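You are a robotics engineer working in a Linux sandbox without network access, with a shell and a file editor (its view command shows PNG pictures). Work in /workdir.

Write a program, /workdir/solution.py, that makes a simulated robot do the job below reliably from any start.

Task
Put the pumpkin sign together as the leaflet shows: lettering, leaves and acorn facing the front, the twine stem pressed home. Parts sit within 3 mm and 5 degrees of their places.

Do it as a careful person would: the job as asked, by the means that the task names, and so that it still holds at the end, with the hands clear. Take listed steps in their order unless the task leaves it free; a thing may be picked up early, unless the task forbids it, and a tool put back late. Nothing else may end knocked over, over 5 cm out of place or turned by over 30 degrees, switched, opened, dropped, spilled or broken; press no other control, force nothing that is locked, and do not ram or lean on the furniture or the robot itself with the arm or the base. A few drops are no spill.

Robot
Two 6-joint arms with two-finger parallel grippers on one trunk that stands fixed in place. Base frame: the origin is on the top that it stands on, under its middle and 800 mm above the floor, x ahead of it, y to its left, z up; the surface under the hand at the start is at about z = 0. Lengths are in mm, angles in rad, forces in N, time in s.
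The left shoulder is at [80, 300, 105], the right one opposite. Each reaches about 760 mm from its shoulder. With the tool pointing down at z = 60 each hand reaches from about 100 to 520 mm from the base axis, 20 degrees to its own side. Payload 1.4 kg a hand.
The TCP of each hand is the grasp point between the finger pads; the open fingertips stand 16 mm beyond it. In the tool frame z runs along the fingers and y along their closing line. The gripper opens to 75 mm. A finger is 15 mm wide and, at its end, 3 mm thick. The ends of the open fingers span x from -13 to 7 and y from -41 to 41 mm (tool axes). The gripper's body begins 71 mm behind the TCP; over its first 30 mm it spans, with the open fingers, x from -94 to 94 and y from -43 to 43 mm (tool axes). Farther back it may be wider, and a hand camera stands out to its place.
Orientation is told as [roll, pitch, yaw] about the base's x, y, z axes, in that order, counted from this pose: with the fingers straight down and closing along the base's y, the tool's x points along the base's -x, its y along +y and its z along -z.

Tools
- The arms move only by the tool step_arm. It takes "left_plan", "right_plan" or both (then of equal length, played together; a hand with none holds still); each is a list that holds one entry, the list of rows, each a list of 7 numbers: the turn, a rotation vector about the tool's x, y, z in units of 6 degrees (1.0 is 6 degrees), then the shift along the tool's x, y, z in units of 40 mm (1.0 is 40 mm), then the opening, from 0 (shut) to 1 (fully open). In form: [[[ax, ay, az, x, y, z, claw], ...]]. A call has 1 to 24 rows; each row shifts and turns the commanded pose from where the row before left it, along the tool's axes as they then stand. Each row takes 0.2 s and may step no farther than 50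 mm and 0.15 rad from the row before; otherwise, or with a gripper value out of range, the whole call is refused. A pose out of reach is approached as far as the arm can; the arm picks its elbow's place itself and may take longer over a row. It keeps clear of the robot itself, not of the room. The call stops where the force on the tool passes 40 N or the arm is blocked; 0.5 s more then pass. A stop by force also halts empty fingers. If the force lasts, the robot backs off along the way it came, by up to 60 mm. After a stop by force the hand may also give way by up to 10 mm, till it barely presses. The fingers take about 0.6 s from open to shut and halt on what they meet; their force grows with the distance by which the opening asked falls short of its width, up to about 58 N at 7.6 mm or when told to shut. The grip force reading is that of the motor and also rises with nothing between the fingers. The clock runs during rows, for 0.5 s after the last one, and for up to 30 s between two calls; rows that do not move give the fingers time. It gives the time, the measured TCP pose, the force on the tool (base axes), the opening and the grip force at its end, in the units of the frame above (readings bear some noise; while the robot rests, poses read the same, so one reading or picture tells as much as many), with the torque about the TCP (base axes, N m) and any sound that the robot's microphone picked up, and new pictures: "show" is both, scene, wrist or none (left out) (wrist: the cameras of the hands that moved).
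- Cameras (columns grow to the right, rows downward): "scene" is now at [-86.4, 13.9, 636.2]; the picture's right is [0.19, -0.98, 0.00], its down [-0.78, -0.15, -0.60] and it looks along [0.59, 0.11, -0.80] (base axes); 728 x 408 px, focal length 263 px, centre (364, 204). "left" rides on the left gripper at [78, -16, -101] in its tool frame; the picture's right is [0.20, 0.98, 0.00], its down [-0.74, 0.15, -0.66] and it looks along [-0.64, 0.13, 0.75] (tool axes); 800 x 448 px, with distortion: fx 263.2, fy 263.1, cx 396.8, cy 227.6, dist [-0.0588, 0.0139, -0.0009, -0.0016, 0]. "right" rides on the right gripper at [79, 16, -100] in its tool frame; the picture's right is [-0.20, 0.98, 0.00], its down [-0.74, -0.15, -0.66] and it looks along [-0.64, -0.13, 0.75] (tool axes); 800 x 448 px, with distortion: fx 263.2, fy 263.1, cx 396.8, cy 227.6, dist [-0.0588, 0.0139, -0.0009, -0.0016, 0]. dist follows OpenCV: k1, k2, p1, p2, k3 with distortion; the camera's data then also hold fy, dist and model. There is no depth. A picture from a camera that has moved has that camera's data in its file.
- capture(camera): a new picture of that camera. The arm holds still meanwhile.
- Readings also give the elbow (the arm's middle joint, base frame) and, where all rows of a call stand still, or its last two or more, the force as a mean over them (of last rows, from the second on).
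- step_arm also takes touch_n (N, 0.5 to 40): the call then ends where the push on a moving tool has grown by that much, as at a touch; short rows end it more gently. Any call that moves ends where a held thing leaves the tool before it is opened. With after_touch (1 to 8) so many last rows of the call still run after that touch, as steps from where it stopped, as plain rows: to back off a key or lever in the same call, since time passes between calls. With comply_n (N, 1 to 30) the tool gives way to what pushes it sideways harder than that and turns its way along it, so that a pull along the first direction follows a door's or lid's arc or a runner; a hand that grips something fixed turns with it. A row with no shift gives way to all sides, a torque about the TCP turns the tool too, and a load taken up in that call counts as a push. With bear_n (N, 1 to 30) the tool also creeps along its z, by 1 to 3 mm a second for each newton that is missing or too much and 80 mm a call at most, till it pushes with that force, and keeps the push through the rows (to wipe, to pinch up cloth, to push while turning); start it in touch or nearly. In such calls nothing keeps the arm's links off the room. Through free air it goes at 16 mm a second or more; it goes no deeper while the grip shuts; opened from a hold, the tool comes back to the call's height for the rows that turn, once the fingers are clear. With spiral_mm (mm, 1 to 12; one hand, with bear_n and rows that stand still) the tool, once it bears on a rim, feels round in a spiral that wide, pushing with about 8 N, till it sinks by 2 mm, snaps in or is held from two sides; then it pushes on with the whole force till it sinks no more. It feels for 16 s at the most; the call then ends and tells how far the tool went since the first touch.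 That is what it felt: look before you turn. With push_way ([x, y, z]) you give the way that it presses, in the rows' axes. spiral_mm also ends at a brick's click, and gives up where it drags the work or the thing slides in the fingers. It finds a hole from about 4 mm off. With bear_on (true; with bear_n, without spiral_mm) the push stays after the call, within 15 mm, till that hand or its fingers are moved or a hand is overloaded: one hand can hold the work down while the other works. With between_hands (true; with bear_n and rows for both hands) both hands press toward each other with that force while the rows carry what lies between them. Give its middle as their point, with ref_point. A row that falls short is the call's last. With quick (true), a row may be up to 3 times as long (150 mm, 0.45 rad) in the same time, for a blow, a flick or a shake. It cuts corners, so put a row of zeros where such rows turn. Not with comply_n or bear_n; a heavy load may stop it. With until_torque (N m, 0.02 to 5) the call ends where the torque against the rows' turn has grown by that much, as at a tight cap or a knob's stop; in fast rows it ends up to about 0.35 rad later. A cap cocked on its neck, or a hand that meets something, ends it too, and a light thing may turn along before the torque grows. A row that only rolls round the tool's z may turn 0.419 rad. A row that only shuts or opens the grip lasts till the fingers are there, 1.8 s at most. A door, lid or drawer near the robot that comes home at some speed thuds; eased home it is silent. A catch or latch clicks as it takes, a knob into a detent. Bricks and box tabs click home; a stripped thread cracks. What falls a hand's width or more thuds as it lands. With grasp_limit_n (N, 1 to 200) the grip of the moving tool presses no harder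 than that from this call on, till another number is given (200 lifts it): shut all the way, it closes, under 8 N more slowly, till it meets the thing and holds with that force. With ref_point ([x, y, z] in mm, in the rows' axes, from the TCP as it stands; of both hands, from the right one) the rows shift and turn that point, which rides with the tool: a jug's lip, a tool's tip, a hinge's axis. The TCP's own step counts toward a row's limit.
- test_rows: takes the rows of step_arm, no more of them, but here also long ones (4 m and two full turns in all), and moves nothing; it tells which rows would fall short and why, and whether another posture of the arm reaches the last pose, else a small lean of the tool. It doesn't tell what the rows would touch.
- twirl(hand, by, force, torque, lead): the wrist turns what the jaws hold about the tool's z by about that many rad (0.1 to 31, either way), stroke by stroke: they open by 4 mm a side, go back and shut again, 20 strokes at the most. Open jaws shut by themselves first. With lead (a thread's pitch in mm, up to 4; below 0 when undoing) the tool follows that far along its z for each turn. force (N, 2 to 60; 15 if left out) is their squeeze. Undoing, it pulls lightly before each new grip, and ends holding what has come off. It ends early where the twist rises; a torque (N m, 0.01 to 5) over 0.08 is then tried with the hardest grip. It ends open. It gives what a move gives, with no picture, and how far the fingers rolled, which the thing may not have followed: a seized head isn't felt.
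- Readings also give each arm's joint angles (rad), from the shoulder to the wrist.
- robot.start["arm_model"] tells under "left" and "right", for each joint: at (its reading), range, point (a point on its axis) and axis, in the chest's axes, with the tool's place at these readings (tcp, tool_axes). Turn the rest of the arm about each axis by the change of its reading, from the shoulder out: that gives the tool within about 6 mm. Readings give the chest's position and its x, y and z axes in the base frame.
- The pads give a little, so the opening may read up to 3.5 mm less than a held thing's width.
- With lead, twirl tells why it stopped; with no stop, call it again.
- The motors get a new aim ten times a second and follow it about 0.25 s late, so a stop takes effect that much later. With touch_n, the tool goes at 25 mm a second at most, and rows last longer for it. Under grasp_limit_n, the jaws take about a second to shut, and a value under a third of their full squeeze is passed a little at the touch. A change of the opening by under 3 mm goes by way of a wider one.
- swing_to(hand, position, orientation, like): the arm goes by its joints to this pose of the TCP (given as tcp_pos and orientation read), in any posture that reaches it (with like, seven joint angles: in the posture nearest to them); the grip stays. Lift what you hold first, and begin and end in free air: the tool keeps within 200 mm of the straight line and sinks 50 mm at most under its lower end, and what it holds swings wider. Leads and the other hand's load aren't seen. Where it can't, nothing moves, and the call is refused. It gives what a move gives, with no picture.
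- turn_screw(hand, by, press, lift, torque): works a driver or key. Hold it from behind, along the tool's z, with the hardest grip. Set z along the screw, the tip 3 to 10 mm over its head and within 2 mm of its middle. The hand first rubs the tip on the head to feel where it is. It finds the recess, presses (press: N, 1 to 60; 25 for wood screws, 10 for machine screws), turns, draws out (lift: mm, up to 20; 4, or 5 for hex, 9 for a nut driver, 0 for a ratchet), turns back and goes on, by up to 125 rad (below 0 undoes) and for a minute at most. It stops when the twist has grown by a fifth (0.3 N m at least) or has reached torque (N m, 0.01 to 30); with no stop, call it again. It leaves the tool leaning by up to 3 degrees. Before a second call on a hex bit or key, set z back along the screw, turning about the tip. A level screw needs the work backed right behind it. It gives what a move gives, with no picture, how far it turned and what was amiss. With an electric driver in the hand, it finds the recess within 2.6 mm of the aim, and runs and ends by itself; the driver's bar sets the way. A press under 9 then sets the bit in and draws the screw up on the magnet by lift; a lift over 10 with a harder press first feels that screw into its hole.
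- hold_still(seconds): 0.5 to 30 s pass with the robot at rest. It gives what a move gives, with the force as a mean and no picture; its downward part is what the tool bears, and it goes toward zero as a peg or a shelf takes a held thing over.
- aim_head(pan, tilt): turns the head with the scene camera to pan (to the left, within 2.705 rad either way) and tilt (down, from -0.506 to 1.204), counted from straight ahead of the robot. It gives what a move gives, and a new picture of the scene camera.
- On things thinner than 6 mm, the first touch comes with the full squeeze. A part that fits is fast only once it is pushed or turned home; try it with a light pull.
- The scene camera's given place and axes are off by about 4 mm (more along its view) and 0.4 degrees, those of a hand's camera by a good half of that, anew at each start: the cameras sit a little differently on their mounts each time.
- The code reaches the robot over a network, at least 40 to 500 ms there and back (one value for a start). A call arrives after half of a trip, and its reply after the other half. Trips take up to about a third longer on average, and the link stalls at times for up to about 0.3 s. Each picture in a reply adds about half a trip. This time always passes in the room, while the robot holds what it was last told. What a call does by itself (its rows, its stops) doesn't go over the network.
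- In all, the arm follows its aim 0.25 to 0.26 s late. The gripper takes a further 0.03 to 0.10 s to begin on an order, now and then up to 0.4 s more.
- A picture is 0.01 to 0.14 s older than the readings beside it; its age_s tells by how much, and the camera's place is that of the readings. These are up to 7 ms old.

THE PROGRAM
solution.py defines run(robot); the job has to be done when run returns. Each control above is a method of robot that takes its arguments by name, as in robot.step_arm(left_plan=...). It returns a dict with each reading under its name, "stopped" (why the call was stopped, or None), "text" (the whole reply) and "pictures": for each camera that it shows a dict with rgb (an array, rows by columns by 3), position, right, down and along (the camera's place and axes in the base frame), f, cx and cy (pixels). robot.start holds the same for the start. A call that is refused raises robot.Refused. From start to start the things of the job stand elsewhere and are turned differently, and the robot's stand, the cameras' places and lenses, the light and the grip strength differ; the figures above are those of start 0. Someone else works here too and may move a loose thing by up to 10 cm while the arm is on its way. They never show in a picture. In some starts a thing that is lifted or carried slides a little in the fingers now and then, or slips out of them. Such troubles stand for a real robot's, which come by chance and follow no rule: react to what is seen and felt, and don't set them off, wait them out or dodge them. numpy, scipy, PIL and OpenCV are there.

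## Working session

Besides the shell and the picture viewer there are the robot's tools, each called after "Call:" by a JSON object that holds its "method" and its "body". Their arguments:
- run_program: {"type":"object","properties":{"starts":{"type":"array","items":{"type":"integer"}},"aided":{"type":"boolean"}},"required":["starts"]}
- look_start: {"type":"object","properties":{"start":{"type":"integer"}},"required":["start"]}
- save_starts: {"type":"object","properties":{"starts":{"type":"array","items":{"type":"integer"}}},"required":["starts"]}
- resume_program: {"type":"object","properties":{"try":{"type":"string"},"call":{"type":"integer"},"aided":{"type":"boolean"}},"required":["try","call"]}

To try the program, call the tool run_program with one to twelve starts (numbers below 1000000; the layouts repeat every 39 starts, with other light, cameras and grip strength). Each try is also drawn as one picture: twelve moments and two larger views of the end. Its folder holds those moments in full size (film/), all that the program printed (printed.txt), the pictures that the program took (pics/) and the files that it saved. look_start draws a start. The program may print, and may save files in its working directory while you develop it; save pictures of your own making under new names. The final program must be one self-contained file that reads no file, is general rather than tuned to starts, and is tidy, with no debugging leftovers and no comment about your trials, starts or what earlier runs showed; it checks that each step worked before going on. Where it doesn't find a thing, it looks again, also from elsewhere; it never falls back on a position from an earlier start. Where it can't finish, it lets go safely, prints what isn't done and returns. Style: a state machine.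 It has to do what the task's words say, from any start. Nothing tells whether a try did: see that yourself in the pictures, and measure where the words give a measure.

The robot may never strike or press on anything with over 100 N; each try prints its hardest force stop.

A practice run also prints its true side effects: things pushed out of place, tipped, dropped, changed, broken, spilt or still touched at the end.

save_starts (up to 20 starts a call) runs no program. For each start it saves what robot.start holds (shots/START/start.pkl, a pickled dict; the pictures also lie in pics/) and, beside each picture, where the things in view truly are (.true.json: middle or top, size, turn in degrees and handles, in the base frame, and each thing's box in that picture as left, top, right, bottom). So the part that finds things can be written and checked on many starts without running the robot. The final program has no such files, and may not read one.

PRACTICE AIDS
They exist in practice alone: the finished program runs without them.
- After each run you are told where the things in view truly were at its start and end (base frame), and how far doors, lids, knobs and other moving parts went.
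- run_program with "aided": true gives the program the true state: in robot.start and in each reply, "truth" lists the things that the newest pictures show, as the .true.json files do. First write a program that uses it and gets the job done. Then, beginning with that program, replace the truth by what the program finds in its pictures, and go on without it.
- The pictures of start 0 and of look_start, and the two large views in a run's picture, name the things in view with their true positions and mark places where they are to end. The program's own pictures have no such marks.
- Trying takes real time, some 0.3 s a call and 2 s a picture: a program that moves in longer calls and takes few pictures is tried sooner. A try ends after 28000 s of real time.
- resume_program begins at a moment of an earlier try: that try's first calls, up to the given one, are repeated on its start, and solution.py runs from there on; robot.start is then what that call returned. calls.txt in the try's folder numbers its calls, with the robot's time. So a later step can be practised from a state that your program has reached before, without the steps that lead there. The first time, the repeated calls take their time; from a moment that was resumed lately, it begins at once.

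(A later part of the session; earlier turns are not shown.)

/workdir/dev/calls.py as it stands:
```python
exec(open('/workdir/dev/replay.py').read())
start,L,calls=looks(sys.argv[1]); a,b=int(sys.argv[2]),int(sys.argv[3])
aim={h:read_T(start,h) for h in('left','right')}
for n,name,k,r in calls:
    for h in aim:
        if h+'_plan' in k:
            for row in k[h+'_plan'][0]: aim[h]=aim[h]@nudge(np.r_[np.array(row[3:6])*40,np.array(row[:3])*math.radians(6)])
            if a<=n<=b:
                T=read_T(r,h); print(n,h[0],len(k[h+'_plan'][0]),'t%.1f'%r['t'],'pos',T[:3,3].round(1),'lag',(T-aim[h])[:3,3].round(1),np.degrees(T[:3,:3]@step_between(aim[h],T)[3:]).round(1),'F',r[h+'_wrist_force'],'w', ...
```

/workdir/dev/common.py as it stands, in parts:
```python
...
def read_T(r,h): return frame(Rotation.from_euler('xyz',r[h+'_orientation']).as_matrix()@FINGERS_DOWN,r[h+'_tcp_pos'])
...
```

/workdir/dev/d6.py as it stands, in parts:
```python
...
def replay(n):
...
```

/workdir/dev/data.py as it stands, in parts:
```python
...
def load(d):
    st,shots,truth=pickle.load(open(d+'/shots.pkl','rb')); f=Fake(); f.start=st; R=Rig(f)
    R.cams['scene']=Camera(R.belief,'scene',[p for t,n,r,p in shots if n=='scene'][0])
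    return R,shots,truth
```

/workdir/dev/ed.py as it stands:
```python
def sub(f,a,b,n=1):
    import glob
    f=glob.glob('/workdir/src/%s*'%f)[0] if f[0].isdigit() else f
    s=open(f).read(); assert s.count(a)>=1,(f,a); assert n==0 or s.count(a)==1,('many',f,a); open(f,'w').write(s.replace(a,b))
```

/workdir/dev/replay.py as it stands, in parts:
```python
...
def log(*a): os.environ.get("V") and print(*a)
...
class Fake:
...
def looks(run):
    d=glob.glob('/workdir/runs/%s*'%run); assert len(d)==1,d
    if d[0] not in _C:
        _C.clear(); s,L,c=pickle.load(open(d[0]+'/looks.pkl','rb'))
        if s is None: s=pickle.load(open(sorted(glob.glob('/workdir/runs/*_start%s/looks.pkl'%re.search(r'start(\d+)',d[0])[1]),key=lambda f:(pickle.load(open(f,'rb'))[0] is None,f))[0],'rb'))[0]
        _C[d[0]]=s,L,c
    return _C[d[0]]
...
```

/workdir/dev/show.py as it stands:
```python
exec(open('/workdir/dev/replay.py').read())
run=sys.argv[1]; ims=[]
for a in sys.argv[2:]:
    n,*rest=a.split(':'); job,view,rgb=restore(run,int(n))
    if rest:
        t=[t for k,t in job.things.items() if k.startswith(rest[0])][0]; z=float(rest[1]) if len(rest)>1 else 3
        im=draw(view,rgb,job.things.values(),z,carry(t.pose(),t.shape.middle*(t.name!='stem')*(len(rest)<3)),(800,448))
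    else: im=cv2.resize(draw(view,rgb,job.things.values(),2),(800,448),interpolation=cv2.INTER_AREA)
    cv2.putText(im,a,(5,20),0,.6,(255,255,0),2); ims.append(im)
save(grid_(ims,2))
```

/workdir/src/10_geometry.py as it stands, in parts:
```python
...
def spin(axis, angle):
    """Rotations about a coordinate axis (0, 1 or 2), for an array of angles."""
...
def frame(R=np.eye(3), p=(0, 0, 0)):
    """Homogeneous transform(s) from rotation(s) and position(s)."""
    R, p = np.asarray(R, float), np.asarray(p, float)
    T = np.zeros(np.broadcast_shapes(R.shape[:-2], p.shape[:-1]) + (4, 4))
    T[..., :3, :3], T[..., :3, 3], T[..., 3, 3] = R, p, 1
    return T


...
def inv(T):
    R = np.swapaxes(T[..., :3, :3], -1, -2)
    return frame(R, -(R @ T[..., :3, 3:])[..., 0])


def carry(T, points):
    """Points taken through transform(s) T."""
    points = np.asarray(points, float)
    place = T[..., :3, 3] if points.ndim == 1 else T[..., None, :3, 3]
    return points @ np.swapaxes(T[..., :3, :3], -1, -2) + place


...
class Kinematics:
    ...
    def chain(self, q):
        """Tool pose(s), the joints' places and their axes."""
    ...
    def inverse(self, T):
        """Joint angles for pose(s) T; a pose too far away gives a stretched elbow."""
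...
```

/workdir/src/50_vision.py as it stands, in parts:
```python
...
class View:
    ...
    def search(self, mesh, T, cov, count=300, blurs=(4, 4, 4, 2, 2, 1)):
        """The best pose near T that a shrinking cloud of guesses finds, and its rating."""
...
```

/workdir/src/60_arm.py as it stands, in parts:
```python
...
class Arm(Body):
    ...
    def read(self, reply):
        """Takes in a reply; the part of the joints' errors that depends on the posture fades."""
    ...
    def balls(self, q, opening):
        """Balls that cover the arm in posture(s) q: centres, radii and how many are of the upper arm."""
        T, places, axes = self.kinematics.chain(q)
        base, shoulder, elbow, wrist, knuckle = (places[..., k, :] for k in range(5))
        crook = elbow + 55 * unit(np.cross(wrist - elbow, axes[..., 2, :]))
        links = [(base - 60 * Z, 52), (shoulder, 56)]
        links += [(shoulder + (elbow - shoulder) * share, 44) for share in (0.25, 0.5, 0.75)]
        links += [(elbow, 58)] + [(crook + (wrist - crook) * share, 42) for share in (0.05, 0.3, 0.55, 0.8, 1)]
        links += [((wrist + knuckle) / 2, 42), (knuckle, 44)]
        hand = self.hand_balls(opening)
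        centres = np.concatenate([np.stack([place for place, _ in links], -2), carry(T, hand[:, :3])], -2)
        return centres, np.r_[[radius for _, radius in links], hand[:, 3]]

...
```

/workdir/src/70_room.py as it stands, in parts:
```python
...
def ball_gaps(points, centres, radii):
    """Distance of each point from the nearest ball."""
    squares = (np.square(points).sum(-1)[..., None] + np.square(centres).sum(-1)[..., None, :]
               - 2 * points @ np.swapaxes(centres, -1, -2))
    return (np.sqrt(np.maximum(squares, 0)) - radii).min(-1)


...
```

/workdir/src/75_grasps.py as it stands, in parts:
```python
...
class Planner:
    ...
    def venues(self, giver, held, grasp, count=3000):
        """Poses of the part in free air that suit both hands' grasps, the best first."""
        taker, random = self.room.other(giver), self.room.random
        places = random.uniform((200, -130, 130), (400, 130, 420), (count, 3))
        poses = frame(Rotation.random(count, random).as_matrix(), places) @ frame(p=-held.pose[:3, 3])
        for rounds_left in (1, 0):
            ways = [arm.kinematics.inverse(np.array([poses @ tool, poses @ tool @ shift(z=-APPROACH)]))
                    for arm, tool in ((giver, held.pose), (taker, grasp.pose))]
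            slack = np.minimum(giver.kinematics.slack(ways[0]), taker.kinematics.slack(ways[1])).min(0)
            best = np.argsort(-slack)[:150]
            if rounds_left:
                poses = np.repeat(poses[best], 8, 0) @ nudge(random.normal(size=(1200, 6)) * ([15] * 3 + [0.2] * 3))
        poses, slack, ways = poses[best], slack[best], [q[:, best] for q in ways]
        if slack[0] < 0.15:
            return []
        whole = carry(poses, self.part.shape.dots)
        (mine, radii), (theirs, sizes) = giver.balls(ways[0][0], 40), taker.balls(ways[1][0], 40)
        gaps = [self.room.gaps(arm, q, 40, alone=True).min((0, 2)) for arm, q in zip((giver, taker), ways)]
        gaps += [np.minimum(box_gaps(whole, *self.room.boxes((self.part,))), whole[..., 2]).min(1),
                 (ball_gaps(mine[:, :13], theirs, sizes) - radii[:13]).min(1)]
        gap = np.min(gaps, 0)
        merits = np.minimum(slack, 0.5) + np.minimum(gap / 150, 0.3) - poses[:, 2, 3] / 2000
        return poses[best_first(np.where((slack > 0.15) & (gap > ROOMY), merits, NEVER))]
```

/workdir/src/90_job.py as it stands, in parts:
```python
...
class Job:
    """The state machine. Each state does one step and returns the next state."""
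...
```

```bash
cd /workdir && cat > dev/e6.py <<'E'
exec(open('/workdir/dev/replay.py').read())
names=['base','sh','u1','u2','u3','elb','f0','f1','f2','f3','wr','link','kn','cam']+['palm']*9+['m1','m2','c1','c2']+['fing']*30
start,pts,free=pickle.load(open('/tmp/pts.pkl','rb')); job=Job(Fake(start)); L,R=job.arms
for a in job.arms: a.kinematics=a.nominal
cases=[(p[0],p[4]) for p in pts]
s2,_,calls=looks('018_start49'); r=calls[-1][3]; cases.append(tuple(a.nominal.inverse(read_T(r,a.name)) for a in job.arms))
s2,_,calls=looks('018_start75')
for c in calls:
    if c[0] in(245,261): cases.append(tuple(a.nominal.inverse(read_T(c[3],a.name)) for a in job.arms))
# guess: segment distances between skeleton points
def skel(a,q):
    T,P,_=a.nominal.chain(q); return dict(sh=P[1],el=P[2],wr=P[3],kn=P[4],fl=carry(T,(-44,0,-100)),cam=carry(T,(87,-18*a.side,-108)),tcp=T[:3,3]),T
for ql,qr in cases:
    (a,ra),(b,rb)=L.balls(ql,0),R.balls(qr,0); d=np.linalg.norm(a[:,None]-b[None],axis=-1)-ra[:,None]-rb
    if d.min()>22:
        i,j=np.unravel_index(d.argmin(),d.shape); (A,TA),(B,TB)=skel(L,ql),skel(R,qr)
        print('%.0f'%d.min(),names[i],names[j],'R in L',' '.join('%s%s'%(k,carry(inv(TA),B[k]).round().astype(int)) for k in('wr','kn','cam')),'| L in R',' '.join('%s%s'%(k,carry(inv(TB),A[k]).round().astype(int)) for k in('wr','kn','cam')))
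print(L.nominal.hand,L.nominal.link)
E
python dev/e6.py | tr -s ' '
```

```text
22 kn kn R in L wr[-102 136 -121] kn[ -38 109 -148] cam[ 8 81 -13] | L in R wr[-124 93 -151] kn[ -55 110 -172] cam[ -8 123 -36]
32 palm wr R in L wr[ -59 116 -105] kn[ 5 113 -143] cam[ 14 142 -2] | L in R wr[-133 51 -246] kn[ -66 80 -260] cam[ -63 155 -137]
34 palm palm R in L wr[-207 94 -15] kn[-168 130 -66] cam[-29 109 -34] | L in R wr[-71 140 -7] kn[ -7 106 6] cam[133 125 38]
33 kn cam R in L wr[-169 69 33] kn[-161 100 -34] cam[ -57 95 -135] | L in R wr[ 105 149 -173] kn[ 140 85 -161] cam[ 236 -9 -214]
46 kn cam R in L wr[-169 73 50] kn[-168 105 -17] cam[ -79 103 -131] | L in R wr[ 134 143 -178] kn[ 163 75 -171] cam[ 244 -26 -235]
34 palm palm R in L wr[-207 94 -15] kn[-168 130 -66] cam[-29 109 -34] | L in R wr[-71 140 -7] kn[ -7 106 6] cam[133 125 38]
33 palm kn R in L wr[-226 23 -27] kn[-178 46 -79] cam[-163 162 6] | L in R wr[-190 42 -149] kn[-165 97 -107] cam[-153 241 -94]
30 palm palm R in L wr[-260 59 -46] kn[-197 86 -72] cam[-106 142 25] | L in R wr[-173 108 -78] kn[-125 111 -22] cam[-49 198 64]
33 palm kn R in L wr[-226 23 -27] kn[-178 46 -79] cam[-163 162 6] | L in R wr[-190 42 -149] kn[-165 97 -107] cam[-153 241 -94]
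35 palm palm R in L wr[-137 72 34] kn[-160 91 -33] cam[ -50 128 -119] | L in R wr[-25 106 10] kn[ 37 117 -28] cam[120 215 -94]
26 palm palm R in L wr[-278 39 16] kn[-233 71 -33] cam[-95 68 11] | L in R wr[-62 123 22] kn[ 1 96 51] cam[136 128 92]
35 palm kn R in L wr[-165 61 21] kn[-156 88 -47] cam[-89 214 -73] | L in R wr[-173 72 -41] kn[-118 121 -46] cam[-82 256 -83]
23 palm palm R in L wr[-256 49 -36] kn[-192 74 -63] cam[-104 125 40] | L in R wr[-175 109 -91] kn[-130 113 -33] cam[-53 202 52]
33 kn cam R in L wr[-30 79 61] kn[ -7 103 -5] cam[ -43 98 -144] | L in R wr[ 198 -53 -180] kn[ 139 -63 -137] cam[ 33 -151 -92]
31 wr link R in L wr[ 1 135 -164] kn[ 49 102 -119] cam[-57 147 -31] | L in R wr[ -56 33 -281] kn[ 5 75 -282] cam[-109 103 -198]
24 palm kn R in L wr[ -36 129 -117] kn[ 24 109 -77] cam[-7 41 46] | L in R wr[-116 131 -199] kn[ -48 144 -226] cam[-74 118 -86]
26 wr palm R in L wr[ -83 234 -313] kn[ -59 179 -269] cam[-157 156 -165] | L in R wr[-103 74 -1] kn[-37 102 14] cam[-121 42 114]
27 palm kn R in L wr[ -28 131 -124] kn[ 29 109 -83] cam[ 46 181 42] | L in R wr[-185 -7 -211] kn[-170 61 -235] cam[-165 22 -96]
31 wr link R in L wr[ -2 136 -166] kn[ 40 100 -117] cam[-47 73 -6] | L in R wr[ -49 67 -264] kn[ 24 76 -262] cam[ -64 126 -158]
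44 link cam R in L wr[ 55 214 -305] kn[ 68 162 -255] cam[ -42 116 -173] | L in R wr[ 46 126 -125] kn[ 116 130 -103] cam[ 6 175 -21]
24 wr wr R in L wr[ 11 109 -141] kn[ 76 88 -113] cam[ 48 126 24] | L in R wr[-105 45 -266] kn[ -54 88 -297] cam[ -90 96 -157]
36 kn palm R in L wr[ -12 207 -275] kn[ -9 159 -219] cam[-133 101 -171] | L in R wr[ -49 127 -102] kn[ 16 125 -66] cam[-111 142 1]
25 fing palm R in L wr[ -42 151 -158] kn[-23 114 -98] cam[-117 182 -12] | L in R wr[-158 35 -250] kn[-119 94 -228] cam[-213 24 -143]
42 palm kn R in L wr[ -17 146 -159] kn[ 33 117 -113] cam[-39 80 7] | L in R wr[ -48 67 -280] kn[ 25 62 -284] cam[ -43 144 -187]
33 link kn R in L wr[ 10 158 -188] kn[ -24 118 -136] cam[-150 189 -136] | L in R wr[-103 55 -262] kn[ -81 108 -215] cam[-211 44 -209]
26 palm palm R in L wr[ 117 -148 -47] kn[ 50 -131 -73] cam[ -33 -163 41] | L in R wr[-228 51 -64] kn[-162 79 -46] cam[-128 88 -186]
22 cam cam R in L wr[ 103 -195 -13] kn[ 31 -191 -27] cam[ 57 -51 -54] | L in R wr[72 94 76] kn[73 24 50] cam[118 73 -78]
23 palm palm R in L wr[ 107 -201 -76] kn[ 44 -163 -79] cam[ -2 -114 49] | L in R wr[-193 106 -23] kn[-124 90 -1] cam[ -72 145 -125]
31 palm kn R in L wr[-127 -144 -57] kn[-93 -98 -10] cam[-179 -175 77] | L in R wr[-182 -105 -338] kn[-182 -86 -267] cam[-241 45 -253]
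24 fing palm R in L wr[-113 -167 -77] kn[ -82 -112 -38] cam[ -38 -161 90] | L in R wr[-224 80 -267] kn[-195 81 -199] cam[-107 195 -188]
24 fing palm R in L wr[-113 -167 -77] kn[ -82 -112 -38] cam[ -38 -161 90] | L in R wr[-224 80 -267] kn[-195 81 -199] cam[-107 195 -188]
23 fing kn R in L wr[ -60 -134 22] kn[-57 -60 23] cam[ -6 72 -10] | L in R wr[ 72 220 -251] kn[ 63 163 -204] cam[ 123 46 -264]
32 palm kn R in L wr[-103 -145 -26] kn[-80 -82 6] cam[-143 -166 106] | L in R wr[-196 -120 -328] kn[-190 -82 -265] cam[-203 59 -293]
28 fing kn R in L wr[-216 2 -51] kn[-156 -1 -8] cam[-272 47 64] | L in R wr[-168 -143 -334] kn[-169 -108 -269] cam[-294 -76 -203]
66 palm elb R in L wr[-97 221 -89] kn[-72 216 -19] cam[ 55 186 -81] | L in R wr[ 190 -199 -224] kn[ 133 -194 -177] cam[ 173 -159 -42]
47 cam link R in L wr[ 204 -4 -139] kn[ 175 58 -109] cam[272 146 -48] | L in R wr[-299 13 -171] kn[-272 -52 -150] cam[-137 -62 -200]
38 cam kn R in L wr[ 214 20 -116] kn[164 41 -66] cam[220 75 63] | L in R wr[-280 -52 -172] kn[-256 -85 -110] cam[-124 -70 -167]
[ 44.009 -0.002 166.323] 73.92729304809663
```

```bash
cd /workdir && cat > dev/e7.py <<'E'
exec(open('/workdir/dev/replay.py').read())
from scipy.optimize import minimize
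start,pts,free=pickle.load(open('/tmp/pts.pkl','rb')); job=Job(Fake(start)); L,R=job.arms
for a in job.arms: a.kinematics=a.nominal
ql,qr=pts[:,0],pts[:,4]; _,u=np.unique(np.c_[ql,qr].round(2),axis=0,return_index=True); ql,qr=ql[u],qr[u]
(a,ra),(b,rb)=L.balls(ql,0),R.balls(qr,0)
g0=(np.linalg.norm(a[:,:,None]-b[:,None],axis=-1)-ra[:,None]-rb).min((1,2))
def frames(arm,q):
    T,P,ax=arm.nominal.chain(q); tur=spin(2,q[:,0]); pit=tur@spin(1,q[:,1:4].sum(-1))
    return dict(tool=T,link5=frame(pit@spin(0,q[:,4]),P[:,4]),link4=frame(pit,P[:,3]),fore=frame(tur@spin(1,q[:,1]+q[:,2]),P[:,3]))
FL,FR=frames(L,ql),frames(R,qr); rng=np.random.default_rng(0)
def gap(name,p,sym):
    c=np.array([p[:3],p[:3]*(1,-1,1)])[:1+sym]; A,B=carry(FL[name],c),carry(FR[name],c); r=abs(p[3])
    return np.min([(ball_gaps(A,b,rb)-r).min(1),(ball_gaps(B,a,ra)-r).min(1),(ball_gaps(A,B,r)-r).min(1)],0)
def loss(g): return np.mean(np.abs(g+20)**1.5)
print(len(g0),loss(g0))
for name in FL:
  for sym in (0,1):
    best=[]
    for t in range(14):
        p=np.r_[rng.normal(size=3)*45+((-40,0,-110) if name=='tool' else 0),25]
        o=minimize(lambda p:loss(np.minimum(g0,gap(name,p,sym))),p,method='Nelder-Mead',options=dict(maxfev=250,initial_simplex=p+np.r_[np.zeros((1,4)),np.eye(4)*20])); best.append((o.fun,o.x))
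    f,x=min(best,key=lambda z:z[0]); print(name,sym,round(f,1),x.round(),np.percentile(np.minimum(g0,gap(name,x,sym)),[0,5,50,90,95,99,100]).round())
E
python dev/e7.py
```

```text
477 74.35099704272417
tool 0 43.8 [ -60.   94. -140.   20.] [-52. -39. -21.  -0.   7.  20.  32.]
tool 1 42.1 [ -60.   90. -142.   21.] [-52. -39. -21.  -1.   5.  18.  32.]
link5 0 32.1 [-72.   2.   3.  47.] [-52. -39. -21.  -5.   0.   6.  11.]
link5 1 32.0 [-76.  11.   7.  40.] [-52. -39. -21.  -6.   0.   6.  11.]
link4 0 30.0 [-56.  -1.  57.  61.] [-52. -39. -21.  -9.  -3.   6.  11.]
link4 1 30.0 [-56.   0.  57.  60.] [-52. -40. -22.  -9.  -3.   6.  11.]
fore 0 41.1 [19. -6. 78. 54.] [-68. -42. -21.  -5.   0.  16.  23.]
fore 1 39.2 [ 30.  34. 116.  23.] [-52. -39. -21.  -2.   3.  17.  21.]
```

```bash
cd /workdir && python - <<'E'
exec(open('dev/ed.py').read())
sub('60','links += [((wrist + knuckle) / 2, 42), (knuckle, 44)]','links += [((wrist + knuckle) / 2, 42), (knuckle, 44), (knuckle - 60 * axes[..., 4, :], 50)]')
sub('75','(ball_gaps(mine[:, :13], theirs, sizes) - radii[:13]).min(1)]','(ball_gaps(mine[:, :14], theirs, sizes) - radii[:14]).min(1)]')
E
sed -i "s/'link','kn','cam'/'link','kn','mot','cam'/" dev/e2.py dev/e5.py; python dev/e2.py | sed -n '2,3p;14,30p' | cut -c1-100; python dev/e5.py | head -14
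```

```text
('016_start12', 352, True, np.float64(51.59355561126949), 'fing', 'fing') ["the arm would meet the r
('018_start49', 138, True, np.float64(28.588330784011376), 'mot', 'f1') ['the arm would meet the oth
('018_start75', 245, True, np.float64(-8.612578948093116), 'cam', 'mot') ['the arm would meet the ot
('018_start75', 247, True, np.float64(-10.567923571201149), 'cam', 'mot') ['the arm would meet the o
('018_start75', 261, True, np.float64(-18.075586866715618), 'cam', 'mot') ['the arm would meet the o
('018_start75', 262, True, np.float64(-17.629326887136976), 'cam', 'mot') ['the arm would meet the o
('018_start75', 265, True, np.float64(-12.678428432403436), 'cam', 'mot') ['the arm would meet the o
('018_start75', 266, True, np.float64(-12.906853561480801), 'cam', 'mot') ['the arm would meet the o
('018_start75', 267, True, np.float64(-12.93704374805948), 'cam', 'mot') ['the arm would meet the ot
('018_start75', 268, True, np.float64(-12.967085022141873), 'cam', 'mot') ['the arm would meet the o

017_start58 252 -23 cam cam
018_start75 263 -14 cam mot
018_start97 710 -6 cam fing
018_start75 197 -5 cam cam
018_start61 354 -2 fing fing
017_start41 270 -0 fing fing
016_start26 269 1 fing fing
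018_start99 344 2 fing fing
Counter({'the arm would meet the other arm': 504, 'every row is in reach': 296})
(504, 5, 6) (296, 3, 6)
[-51.876 -38.427 -26.119 -20.017 -12.311  -3.095   0.878   7.123  10.736]
('palm', 'palm') 56 [-40. -34. -28. -24.   1.]
('mot', 'fing') 41 [-23. -16. -12.  -7.   2.]
('mot', 'palm') 32 [-26. -17. -14. -12.   0.]
('palm', 'mot') 31 [-28. -24. -22. -18.  -8.]
('fing', 'palm') 21 [-32. -24. -22. -20. -10.]
('fing', 'mot') 20 [-23. -22. -17.  -7.  -4.]
('fing', 'cam') 19 [-29. -25. -21. -15.   1.]
('mot', 'cam') 19 [-28. -25. -22. -17.  -7.]
('mot', 'kn') 19 [-26. -20. -13.  -8.   1.]
('palm', 'kn') 18 [-21. -18. -15. -13.   2.]
('mot', 'mot') 18 [-31. -27. -24. -21. -15.]
```

```bash
cd /workdir && d=runs/018_start75; grep -v "^ *[0-9]* *[0-9]* *look\|site " $d/log.txt | awk '$1>=100 && $1<=245' | cut -c1-170 | head -70; python dev/calls.py 018_start75 140 175 | cut -c1-170
```

```text
 102 260       settle 1 2.5 [0.77 0.76 2.01]
 102 260 lifted [ 0.77  0.76 31.01] [-0.8 -0.5 -5.3] 18.9
 104 261 STATE deliver board
 104 261 deliver -inf
 109 282       settle 2 3 [-0.22  0.24  3.52]
 128 324 TROUBLE something is in the way of the right hand
 128 324 STATE recover board
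 130 327 STATE choose board
 130 327 STATE deliver board
 130 327 deliver -inf
 135 341       settle 2 3 [1.   1.12 0.17]
 154 381 TROUBLE something is in the way of the right hand
 154 381 STATE recover board
 156 384 STATE choose board
 156 384 STATE deliver board
 156 384 deliver -inf
 160 396       settle 1 3 [ 0.84 -0.16 -1.05]
 170 418    discover leaflet 0.57 0.17 0.43 [717.54 626.68 124.14] [-0.   -0.52  0.86]
 181 443       settle 3 1.5 [-0.59  0.36 -3.62]
 185 448       settle 2 1.5 [ 0.73 -0.2  -0.69]
 190 454       settle 3 1.5 [ 0.98 -2.21 -0.67]
 194 458       settle 4 1.2 [ 1.36 -2.05 -0.63]
 195 460 take right board width 17.8 18 miss [-2.45 -0.57 -0.39  0.   -0.01  0.  ]
 202 468 STATE deliver board
 202 468 deliver 2.7
 202 468 STATE insert board
 209 497       settle 1 3 [-2.79  0.46 -0.25]
 212 506 watcher [235.93  -9.78 181.39]
 215 512 watcher [165.3   87.44 114.98]
 220 532 watcher [-180.06  137.19   53.6 ]
 222 534    discover rest 0.28 -0.14 0.39 [565.68 561.9   21.32] [-0.  0.  1.]
 225 550 watcher [-105.04  150.8   108.26]
 230 552    at [-4.39 -1.06 43.54] [-0.09  0.41  0.32] [-1.1 -1.9 -3.1]
 230 552 TROUBLE the board is not to be seen in the hand
 230 552 STATE recover board
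 232 558 STATE choose board
 232 558 STATE deliver board
 232 558 deliver 2.73
 232 558 STATE insert board
 237 569       settle 1 3 [-0.83  0.06 -1.89]
 239 576 watcher [202.76   5.33 218.14]
 242 583 watcher [143.4  106.88 111.45]
 245 591 !! None None True
 245 591 TROUBLE the left arm was stopped: out of reach
 245 591 STATE recover board
140 r 4 t353.3 pos [ 385.4 -252.7  522.2] lag [-1.5 -0.8 -0.3] [-0.4  0.2 -0.2] F [-0.7, -1.3, -2.2] w 0.0 
143 r 18 t360.2 pos [ 308.3 -237.7  329.2] lag [ 0.8  6.4 25.9] [ 1.3 -5.3  1.3] F [0.5, 1.3, 9.1] w 0.0 
146 r 14 t366.4 pos [ 409.  -270.7  488.1] lag [-2.9  0.5 -3.5] [-0.1  0.4  0.3] F [0.2, -2.7, 0.5] w 0.0 
149 r 2 t370.4 pos [ 409.4 -271.5  489.3] lag [-2.5 -0.3 -2.3] [-0.3  0.3  0.2] F [-1.9, -0.1, -3.5] w 53.9 
150 r 23 t376.3 pos [ 342.5 -265.8  383.4] lag [-9.4  3.2 19.1] [-0.  -4.2  0.6] F [-5.0, -2.2, 0.2] w 53.5 
153 r 4 t380.3 pos [ 370.6 -258.8  374.8] lag [-12.5  -2.1  34.6] [-1.2 -6.9 -1.2] F [-5.8, -3.1, 4.0] w 53.5 
154 r 2 t381.6 pos [ 377.1 -259.8  367.7] lag [-12.4  -0.3  41.3] [-1.  -8.2 -0.3] F [-4.4, -3.1, 6.8] w 53.5 
155 l 3 t383.2 pos [ 431.4 -127.6  332.1] lag [ 29.1   2.7 -80.8] [11.7  6.3  5.9] F [-2.0, 4.4, -8.7] w 17.8 
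156 l 2 t384.5 pos [ 432.7 -128.8  336.2] lag [ 34.7   2.5 -97.2] [14.6  7.6  6.5] F [0.7, 4.0, -8.1] w 17.8 
157 r 24 t390.9 pos [ 278.3 -413.9  353.5] lag [ 1.3  1.4 -2. ] [ 0.4 -0.5  0.4] F [0.2, 0.3, -2.9] w 53.9 
158 r 4 t392.5 pos [ 229.4 -417.6  345.9] lag [ 1.8  1.7 -1.2] [ 0.4 -0.6  0.1] F [0.8, 2.3, -3.3] w 53.9 
159 l 12 t395.8 pos [ 377.5 -125.4  279.6] lag [  3.   -1.2 -22.3] [ 5.8  1.6 -0.1] F [1.6, -0.9, 1.4] w 17.8 
160 l 1 t396.9 pos [ 376.9 -126.4  273.5] lag [  2.3  -0.8 -21.5] [5.3 1.6 0.3] F [-0.2, 2.1, -0.8] w 17.8 
163 r 24 t405.0 pos [ 455.3 -214.9  397.3] lag [-3.2 -3.1 -3.4] [-1.   0.4 -0.3] F [-4.6, -0.3, -7.6] w 53.9 
164 r 2 t406.5 pos [ 468.5 -191.9  400.8] lag [-2.3 -3.3 -2.4] [-0.7  0.4 -0.4] F [-6.0, 0.8, -8.5] w 53.9 
165 r 4 t408.6 pos [ 469.3 -191.5  402.8] lag [-1.5 -2.9 -0.4] [-0.7  0.1 -0.3] F [-3.4, -0.3, -5.5] w 0.0 
168 r 24 t416.9 pos [ 339.9 -225.1  219.9] lag [ 2.7  4.6 22.5] [ 3.6 -2.  -0.7] F [1.4, 0.0, 7.1] w 0.0 
171 r 14 t423.1 pos [ 462.4 -157.8  335. ] lag [-3.2 -1.9  2.9] [ 0.1 -0.3  0.6] F [-7.9, 1.0, -6.1] w 0.0 
174 r 2 t427.9 pos [ 462.5 -158.4  335.5] lag [-3.1 -2.5  3.4] [ 0.1 -0.5  0.4] F [1.0, -0.7, 1.0] w 54.2 
175 r 24 t433.9 pos [ 434.9 -244.9  391.7] lag [ 2.5 -0.4 -0.8] [-0.2 -0.  -0.4] F [6.0, 0.6, 3.4] w 54.2 
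```

View /workdir/runs/018_start75/film.png

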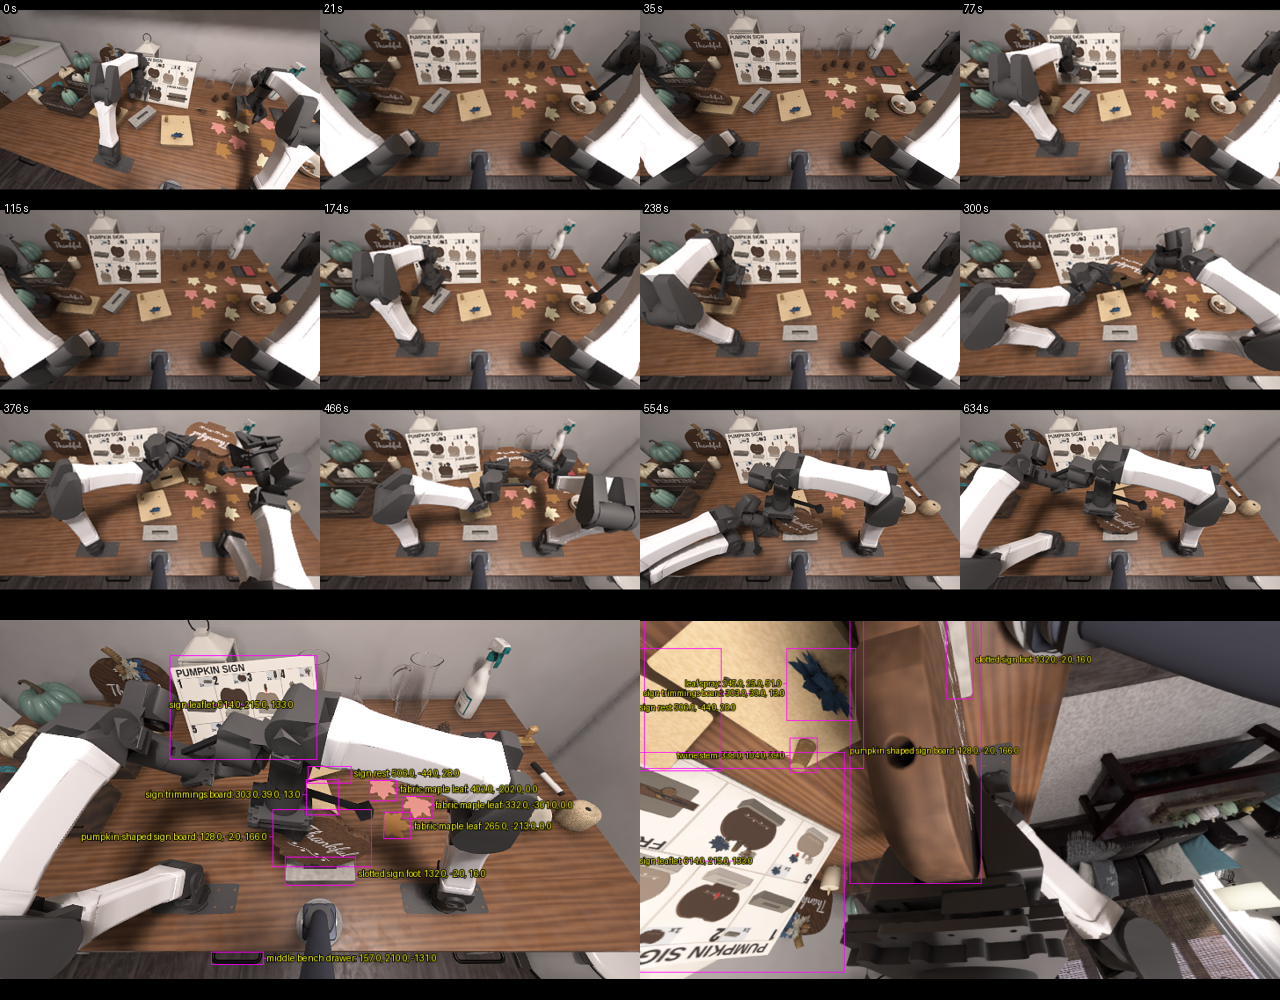

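```bash
cd /workdir && d=runs/018_start75; awk '$1>=80 && $1<=112' $d/log.txt | cut -c1-170 ; python dev/calls.py 018_start75 92 109 | cut -c1-170; grep -h "take .* board\|^.*lifted" runs/01[78]*/log.txt | grep -A1 "take left board" | cut -c1-120 | grep -v "^--"
```

```text
  80 214    look 19 left tray:0.93/0.33/1.2 foot:0.99/0.52/1.5 leaf:0.85/0.14/1.2 
  80 214 STATE choose foot
  80 214 STATE fetch board
  85 228    look 20 left rest:0.95/0.48/1.2 board:0.91/0.27/1.0 
  85 228 pick (np.float64(1.3438250959007656), 'left', 18)
  90 244    look 21 left rest:0.99/0.54/1.6 board:0.85/0.25/1.7 leafl:1.00/0.94/1.2 
  92 248       settle 2 1.5 [-0.27  0.83  0.02]
  94 249    look 22 left rest:1.00/0.74/1.6 board:0.83/0.22/1.5 leafl:1.00/0.96/2.2 
  95 251       settle 1 1.5 [-1.13  0.08 -0.69]
  97 253       settle 2 1.2 [ 0.49 -0.58 -0.25]
  98 255 take left board width 17.8 18 miss [-0.42  0.55 -0.39 -0.01 -0.   -0.01]
 102 260       settle 1 2.5 [0.77 0.76 2.01]
 102 260 lifted [ 0.77  0.76 31.01] [-0.8 -0.5 -5.3] 18.9
 104 261    look 23 left rest:1.00/0.76/2.8 leafl:1.00/0.95/1.2 MISSED board
 104 261 STATE deliver board
 104 261 deliver -inf
 109 282       settle 2 3 [-0.22  0.24  3.52]
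 111 284    look 24 left tray:0.98/0.52/5.7 MISSED board
92 l 1 t248.0 pos [310.8 394.1 111.3] lag [-1.  -1.6 -4.3] [-0.1  0.7  0.3] F [1.7, -5.2, -1.4] w 53.9 
95 l 2 t251.6 pos [310.7 407.1 104.7] lag [-1.  -2.  -4.2] [-0.4  0.6  0.3] F [3.3, -4.9, -2.6] w 53.9 
96 l 1 t252.7 pos [312.  414.9 100.8] lag [-0.8 -1.2 -5.1] [-0.5  0.8  0.2] F [1.9, -3.3, -0.3] w 53.9 
97 l 1 t253.8 pos [313.  413.6 101.6] lag [-2.7  1.  -5.1] [-0.3  0.7  0.1] F [-1.0, 3.2, -1.1] w 53.9 
98 l 4 t255.7 pos [312.8 413.5 103. ] lag [-2.9  0.9 -3.7] [-0.2  0.5  0.4] F [0.2, -0.1, 0.9] w 17.8 
99 l 2 t257.0 pos [313.  414.3 107.3] lag [ -6.6   0.8 -18.7] [-3.3  1.5  1.3] F [-0.9, -1.6, -4.2] w 17.8 
100 l 1 t258.2 pos [313.2 414.1 119.1] lag [ -5.3   1.5 -12.6] [-1.8  1.2  0.8] F [-2.9, 3.5, -3.7] w 17.8 
101 l 1 t259.3 pos [313.6 413.8 126.3] lag [ -4.3   0.5 -13. ] [-1.8  1.3  1. ] F [-3.1, 3.0, -3.6] w 17.8 
102 l 1 t260.4 pos [314.3 414.2 135.5] lag [ -4.    0.9 -12.9] [-1.5  1.1  1.2] F [-0.8, -0.5, -5.3] w 18.9 
105 l 24 t269.6 pos [338.  372.3 160.6] lag [ -7.8  -2.3 -27.1] [-1.3  8.7 -2.5] F [2.7, -1.9, -4.1] w 17.8 
106 l 24 t275.3 pos [398.5 197.2 213.9] lag [-12.8   5.1 -57.1] [ 6.3 10.8 -1.3] F [-3.4, 1.1, -8.9] w 17.8 
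107 l 21 t280.4 pos [398.9  18.5 240.3] lag [  3.    0.7 -23.9] [4.  2.9 0.6] F [0.5, 0.8, 1.0] w 17.8 
108 l 1 t281.5 pos [398.3  18.9 238.1] lag [  5.4  -1.1 -32.3] [4.4 3.8 0.5] F [2.5, -0.7, 0.0] w 17.8 
109 l 1 t282.6 pos [396.1  19.3 236. ] lag [  4.7  -0.7 -29.9] [4.3 3.3 0.7] F [4.0, -2.0, -2.4] w 17.8 
 196 477 take left board width 17.7 18 miss [-0.57  0.14 -0.49 -0.   -0.   -0.01]
 200 481 lifted [ 1.28 -0.96 32.68] [-1.1  2.4 -5.3] 17.7
 115 299 take left board width 17.6 18 miss [ 0.48 -0.14  0.65  0.    0.   -0.  ]
 119 303 lifted [ 0.72  0.06 29.47] [-4.2 -2.9 -5. ] 17.6
 127 309 take left board width 17.8 18 miss [ 0.37 -0.43  0.23 -0.   -0.   -0.  ]
 131 313 lifted [-0.5   0.21 26.9 ] [-2.9 -0.8 -4.3] 17.8
 180 450 take left board width 17.8 18 miss [-0.14 -0.22  0.78  0.   -0.   -0.  ]
 184 454 lifted [-0.32  0.29 29.3 ] [-5.8 -4.4 -7.6] 17.8
 123 246 take left board width 17.8 18 miss [ 0.47 -0.13  0.85 -0.    0.    0.  ]
 127 250 lifted [ 0.15  0.15 29.71] [-2.7 -3.6 -4.5] 17.8
  98 255 take left board width 17.8 18 miss [-0.42  0.55 -0.39 -0.01 -0.   -0.01]
 102 260 lifted [ 0.77  0.76 31.01] [-0.8 -0.5 -5.3] 18.9
 669 850 take left board width 17.8 18 miss [-0.85 -0.36 -0.61  0.01  0.   -0.  ]
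 673 853 lifted [ 1.01  0.33 30.97] [-2.3 -3.7 -5. ] 17.8
 171 347 take left board width 17.7 18 miss [-0.28 -0.72 -0.06  0.   -0.   -0.  ]
 175 350 lifted [ 1.5   1.26 30.37] [-2.7 -2.4 -6.1] 17.7
```

```bash
cd /workdir && python dev/show.py 018_start75 22 23 24 25
```

```text
(no output)
```

View /workdir/v/a.jpg

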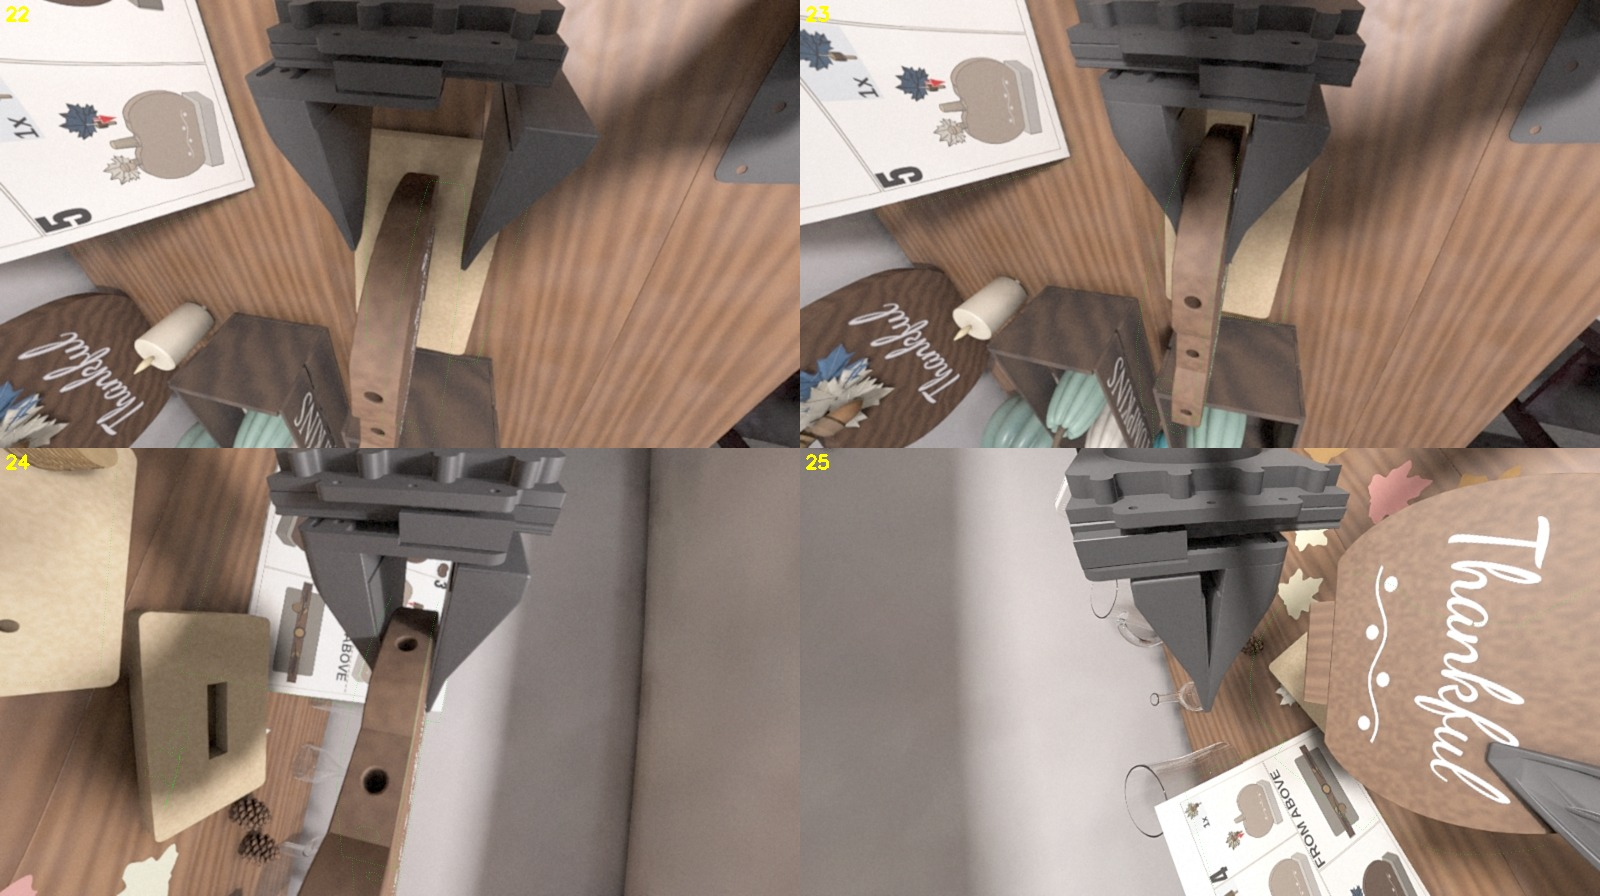

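```bash
cd /workdir && cat > dev/e8.py <<'E'
exec(open('/workdir/dev/replay.py').read())
for d in sorted(glob.glob('/workdir/runs/01[5-8]_*')):
    try: start,L,calls=pickle.load(open(d+'/looks.pkl','rb'))
    except Exception as e: continue
    lines=open(d+'/log.txt').read().split('\n'); out=[]
    takes=[(int(l.split()[0]),l.split()[3],l.split()[4],float(re.search(r'width ([\d.]+)',l)[1])) for l in lines if ' take ' in l and 'width' in l]
    for n0,h,part,w in takes:
        ws=[]
        for n,name,k,r in calls:
            if n<=n0: continue
            if h+'_plan' in k and k[h+'_plan'][0][-1][6]>0: break
            if h+'_width' in r: ws.append((n,r[h+'_width'],r.get('stopped')))
        odd=[(n,x)+((s[:25],) if s else ()) for n,x,s in ws if abs(x-w)>0.55 or s]
        jumps=[]
        for l in lines:
            m=re.match(r' *(\d+) +\d+ +look (\d+) (\w+) (.*)',l)
            if m and ws and n0<int(m[1])<=ws[-1][0]+1:
                j=re.search(part[:5]+r':[\d.]+/[-\d.]+/([\d.]+)',m[4])
                if j and float(j[1])>6: jumps.append('%s%s:%s'%(m[3][0],m[2],j[1]))
                if re.search('MISSED.*'+part,m[4]): jumps.append('%s%s:miss'%(m[3][0],m[2]))
        if odd or jumps: out.append('   %s %s@%d w%.1f %s %s'%(h[0],part,n0,w,odd[:4],' '.join(jumps[:7])))
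    print(os.path.basename(d),len(takes)); out and print('\n'.join(out))
E
python dev/e8.py | cut -c1-200
```

```text
015_start0 2
   l board@122 w17.7 [] l29:miss l30:miss
015_start12 4
   r board@110 w17.7 [] r31:miss r36:miss
   r acorn@326 w3.9 [] r68:miss r69:miss
015_start26 1
   l foot@68 w29.4 [(72, 32.5), (73, 0.0), (75, 0.0)] l15:miss l16:miss
016_start0 8
   l acorn@431 w6.1 [] l110:miss
   r leaf@619 w3.7 [] r156:miss r159:miss r162:miss r163:miss
016_start12 5
   r acorn@263 w3.1 [] l73:miss l74:miss
   l acorn@295 w6.5 [(388, 11.7)] r83:miss r96:miss r97:miss r98:miss l99:miss r101:miss r102:miss
016_start26 9
   r board@141 w17.7 [] r29:10.9 s30:8.7
   r acorn@347 w13.3 [] l88:miss l89:miss
   l acorn@378 w4.7 [] l91:miss r98:miss l99:miss l105:miss l113:miss
   l leaf@511 w3.4 [(512, 4.7)] l125:miss r128:6.6 l138:miss
016_start4 8
   r board@175 w17.8 [] r36:7.8 r47:22.9 r49:6.1
   l stem@255 w18.5 [] r73:miss
   r acorn@335 w13.2 [] l85:miss
   l acorn@364 w5.3 [] l98:miss l102:miss l104:miss l106:miss l108:miss
   r leaf@486 w6.9 [] r124:miss r126:miss r128:miss r130:miss r132:miss r134:miss r136:miss
017_start41 10
017_start45 8
   r board@132 w17.9 [] l32:6.6
   r acorn@364 w3.5 [] l96:8.0
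   r leaf@466 w7.0 [] r123:miss
017_start54 8
   r board@175 w17.6 [] l38:6.9
   r stem@247 w4.3 [(254, 0.0, 'stopped in row 12 (right '), (255, 0.0), (256, 0.0), (257, 0.0)] 
   l acorn@405 w6.1 [] l100:miss
017_start58 3
   l board@196 w17.7 [] r45:9.0 r46:17.5 r48:10.8 r49:16.9 r51:13.8 r52:18.3 r55:14.3
017_start59 8
   r stem@200 w19.2 [(202, 20.0), (203, 20.4)] l54:6.3
017_start60 1
   l acorn@121 w6.2 [(132, 6.2, 'stopped in row 3 (left ha'), (138, 6.2, 'stopped in row 2 (left ha'), (141, 6.2, 'stopped in row 7 (left ha'), (147, 6.2, 'stopped in row 2 (left ha')] 
017_start64 8
   r board@116 w17.9 [] s27:9.6 l28:9.7
   r leaf@462 w5.1 [] r114:miss
017_start67 8
   l acorn@379 w6.2 [] l100:miss l102:miss l108:miss
   r leaf@482 w3.6 [] r125:miss
018_start49 2
018_start61 9
   r board@216 w17.8 [] l44:12.3
   l acorn@445 w4.9 [] l105:miss
018_start66 8
   l board@123 w17.8 [] l26:12.3
   r board@153 w17.8 [] l31:11.6
   r acorn@399 w6.5 [] r100:miss
   l acorn@435 w5.7 [] l113:miss
   r leaf@500 w5.7 [] r131:miss
018_start75 3
   l foot@61 w29.4 [] l18:7.0
   l board@98 w17.8 [(102, 18.9)] l23:miss l24:miss r25:miss r26:miss r27:miss r28:miss l29:miss
   r board@195 w17.8 [] l41:11.9 r42:miss s43:miss l45:miss l46:miss l47:miss s48:miss
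018_start76 3
   r board@150 w17.8 [(159, 0.0, 'stopped in row 9 (right h'), (160, 0.0), (161, 0.0), (162, 0.0)] l31:miss l32:miss l33:miss r34:miss r35:miss r36:miss l44:miss
018_start93 4
   r board@161 w17.8 [] r39:8.5 s40:10.2
018_start97 10
   r board@122 w17.8 [(540, 17.8, 'stopped in row 6 (right h')] l28:7.4 r44:11.1 l45:11.9 r52:10.7 l53:12.0 r56:10.3 l57:10.7
   r board@707 w17.8 [] l166:12.6
018_start99 9
   r board@205 w17.7 [] l41:9.2
```

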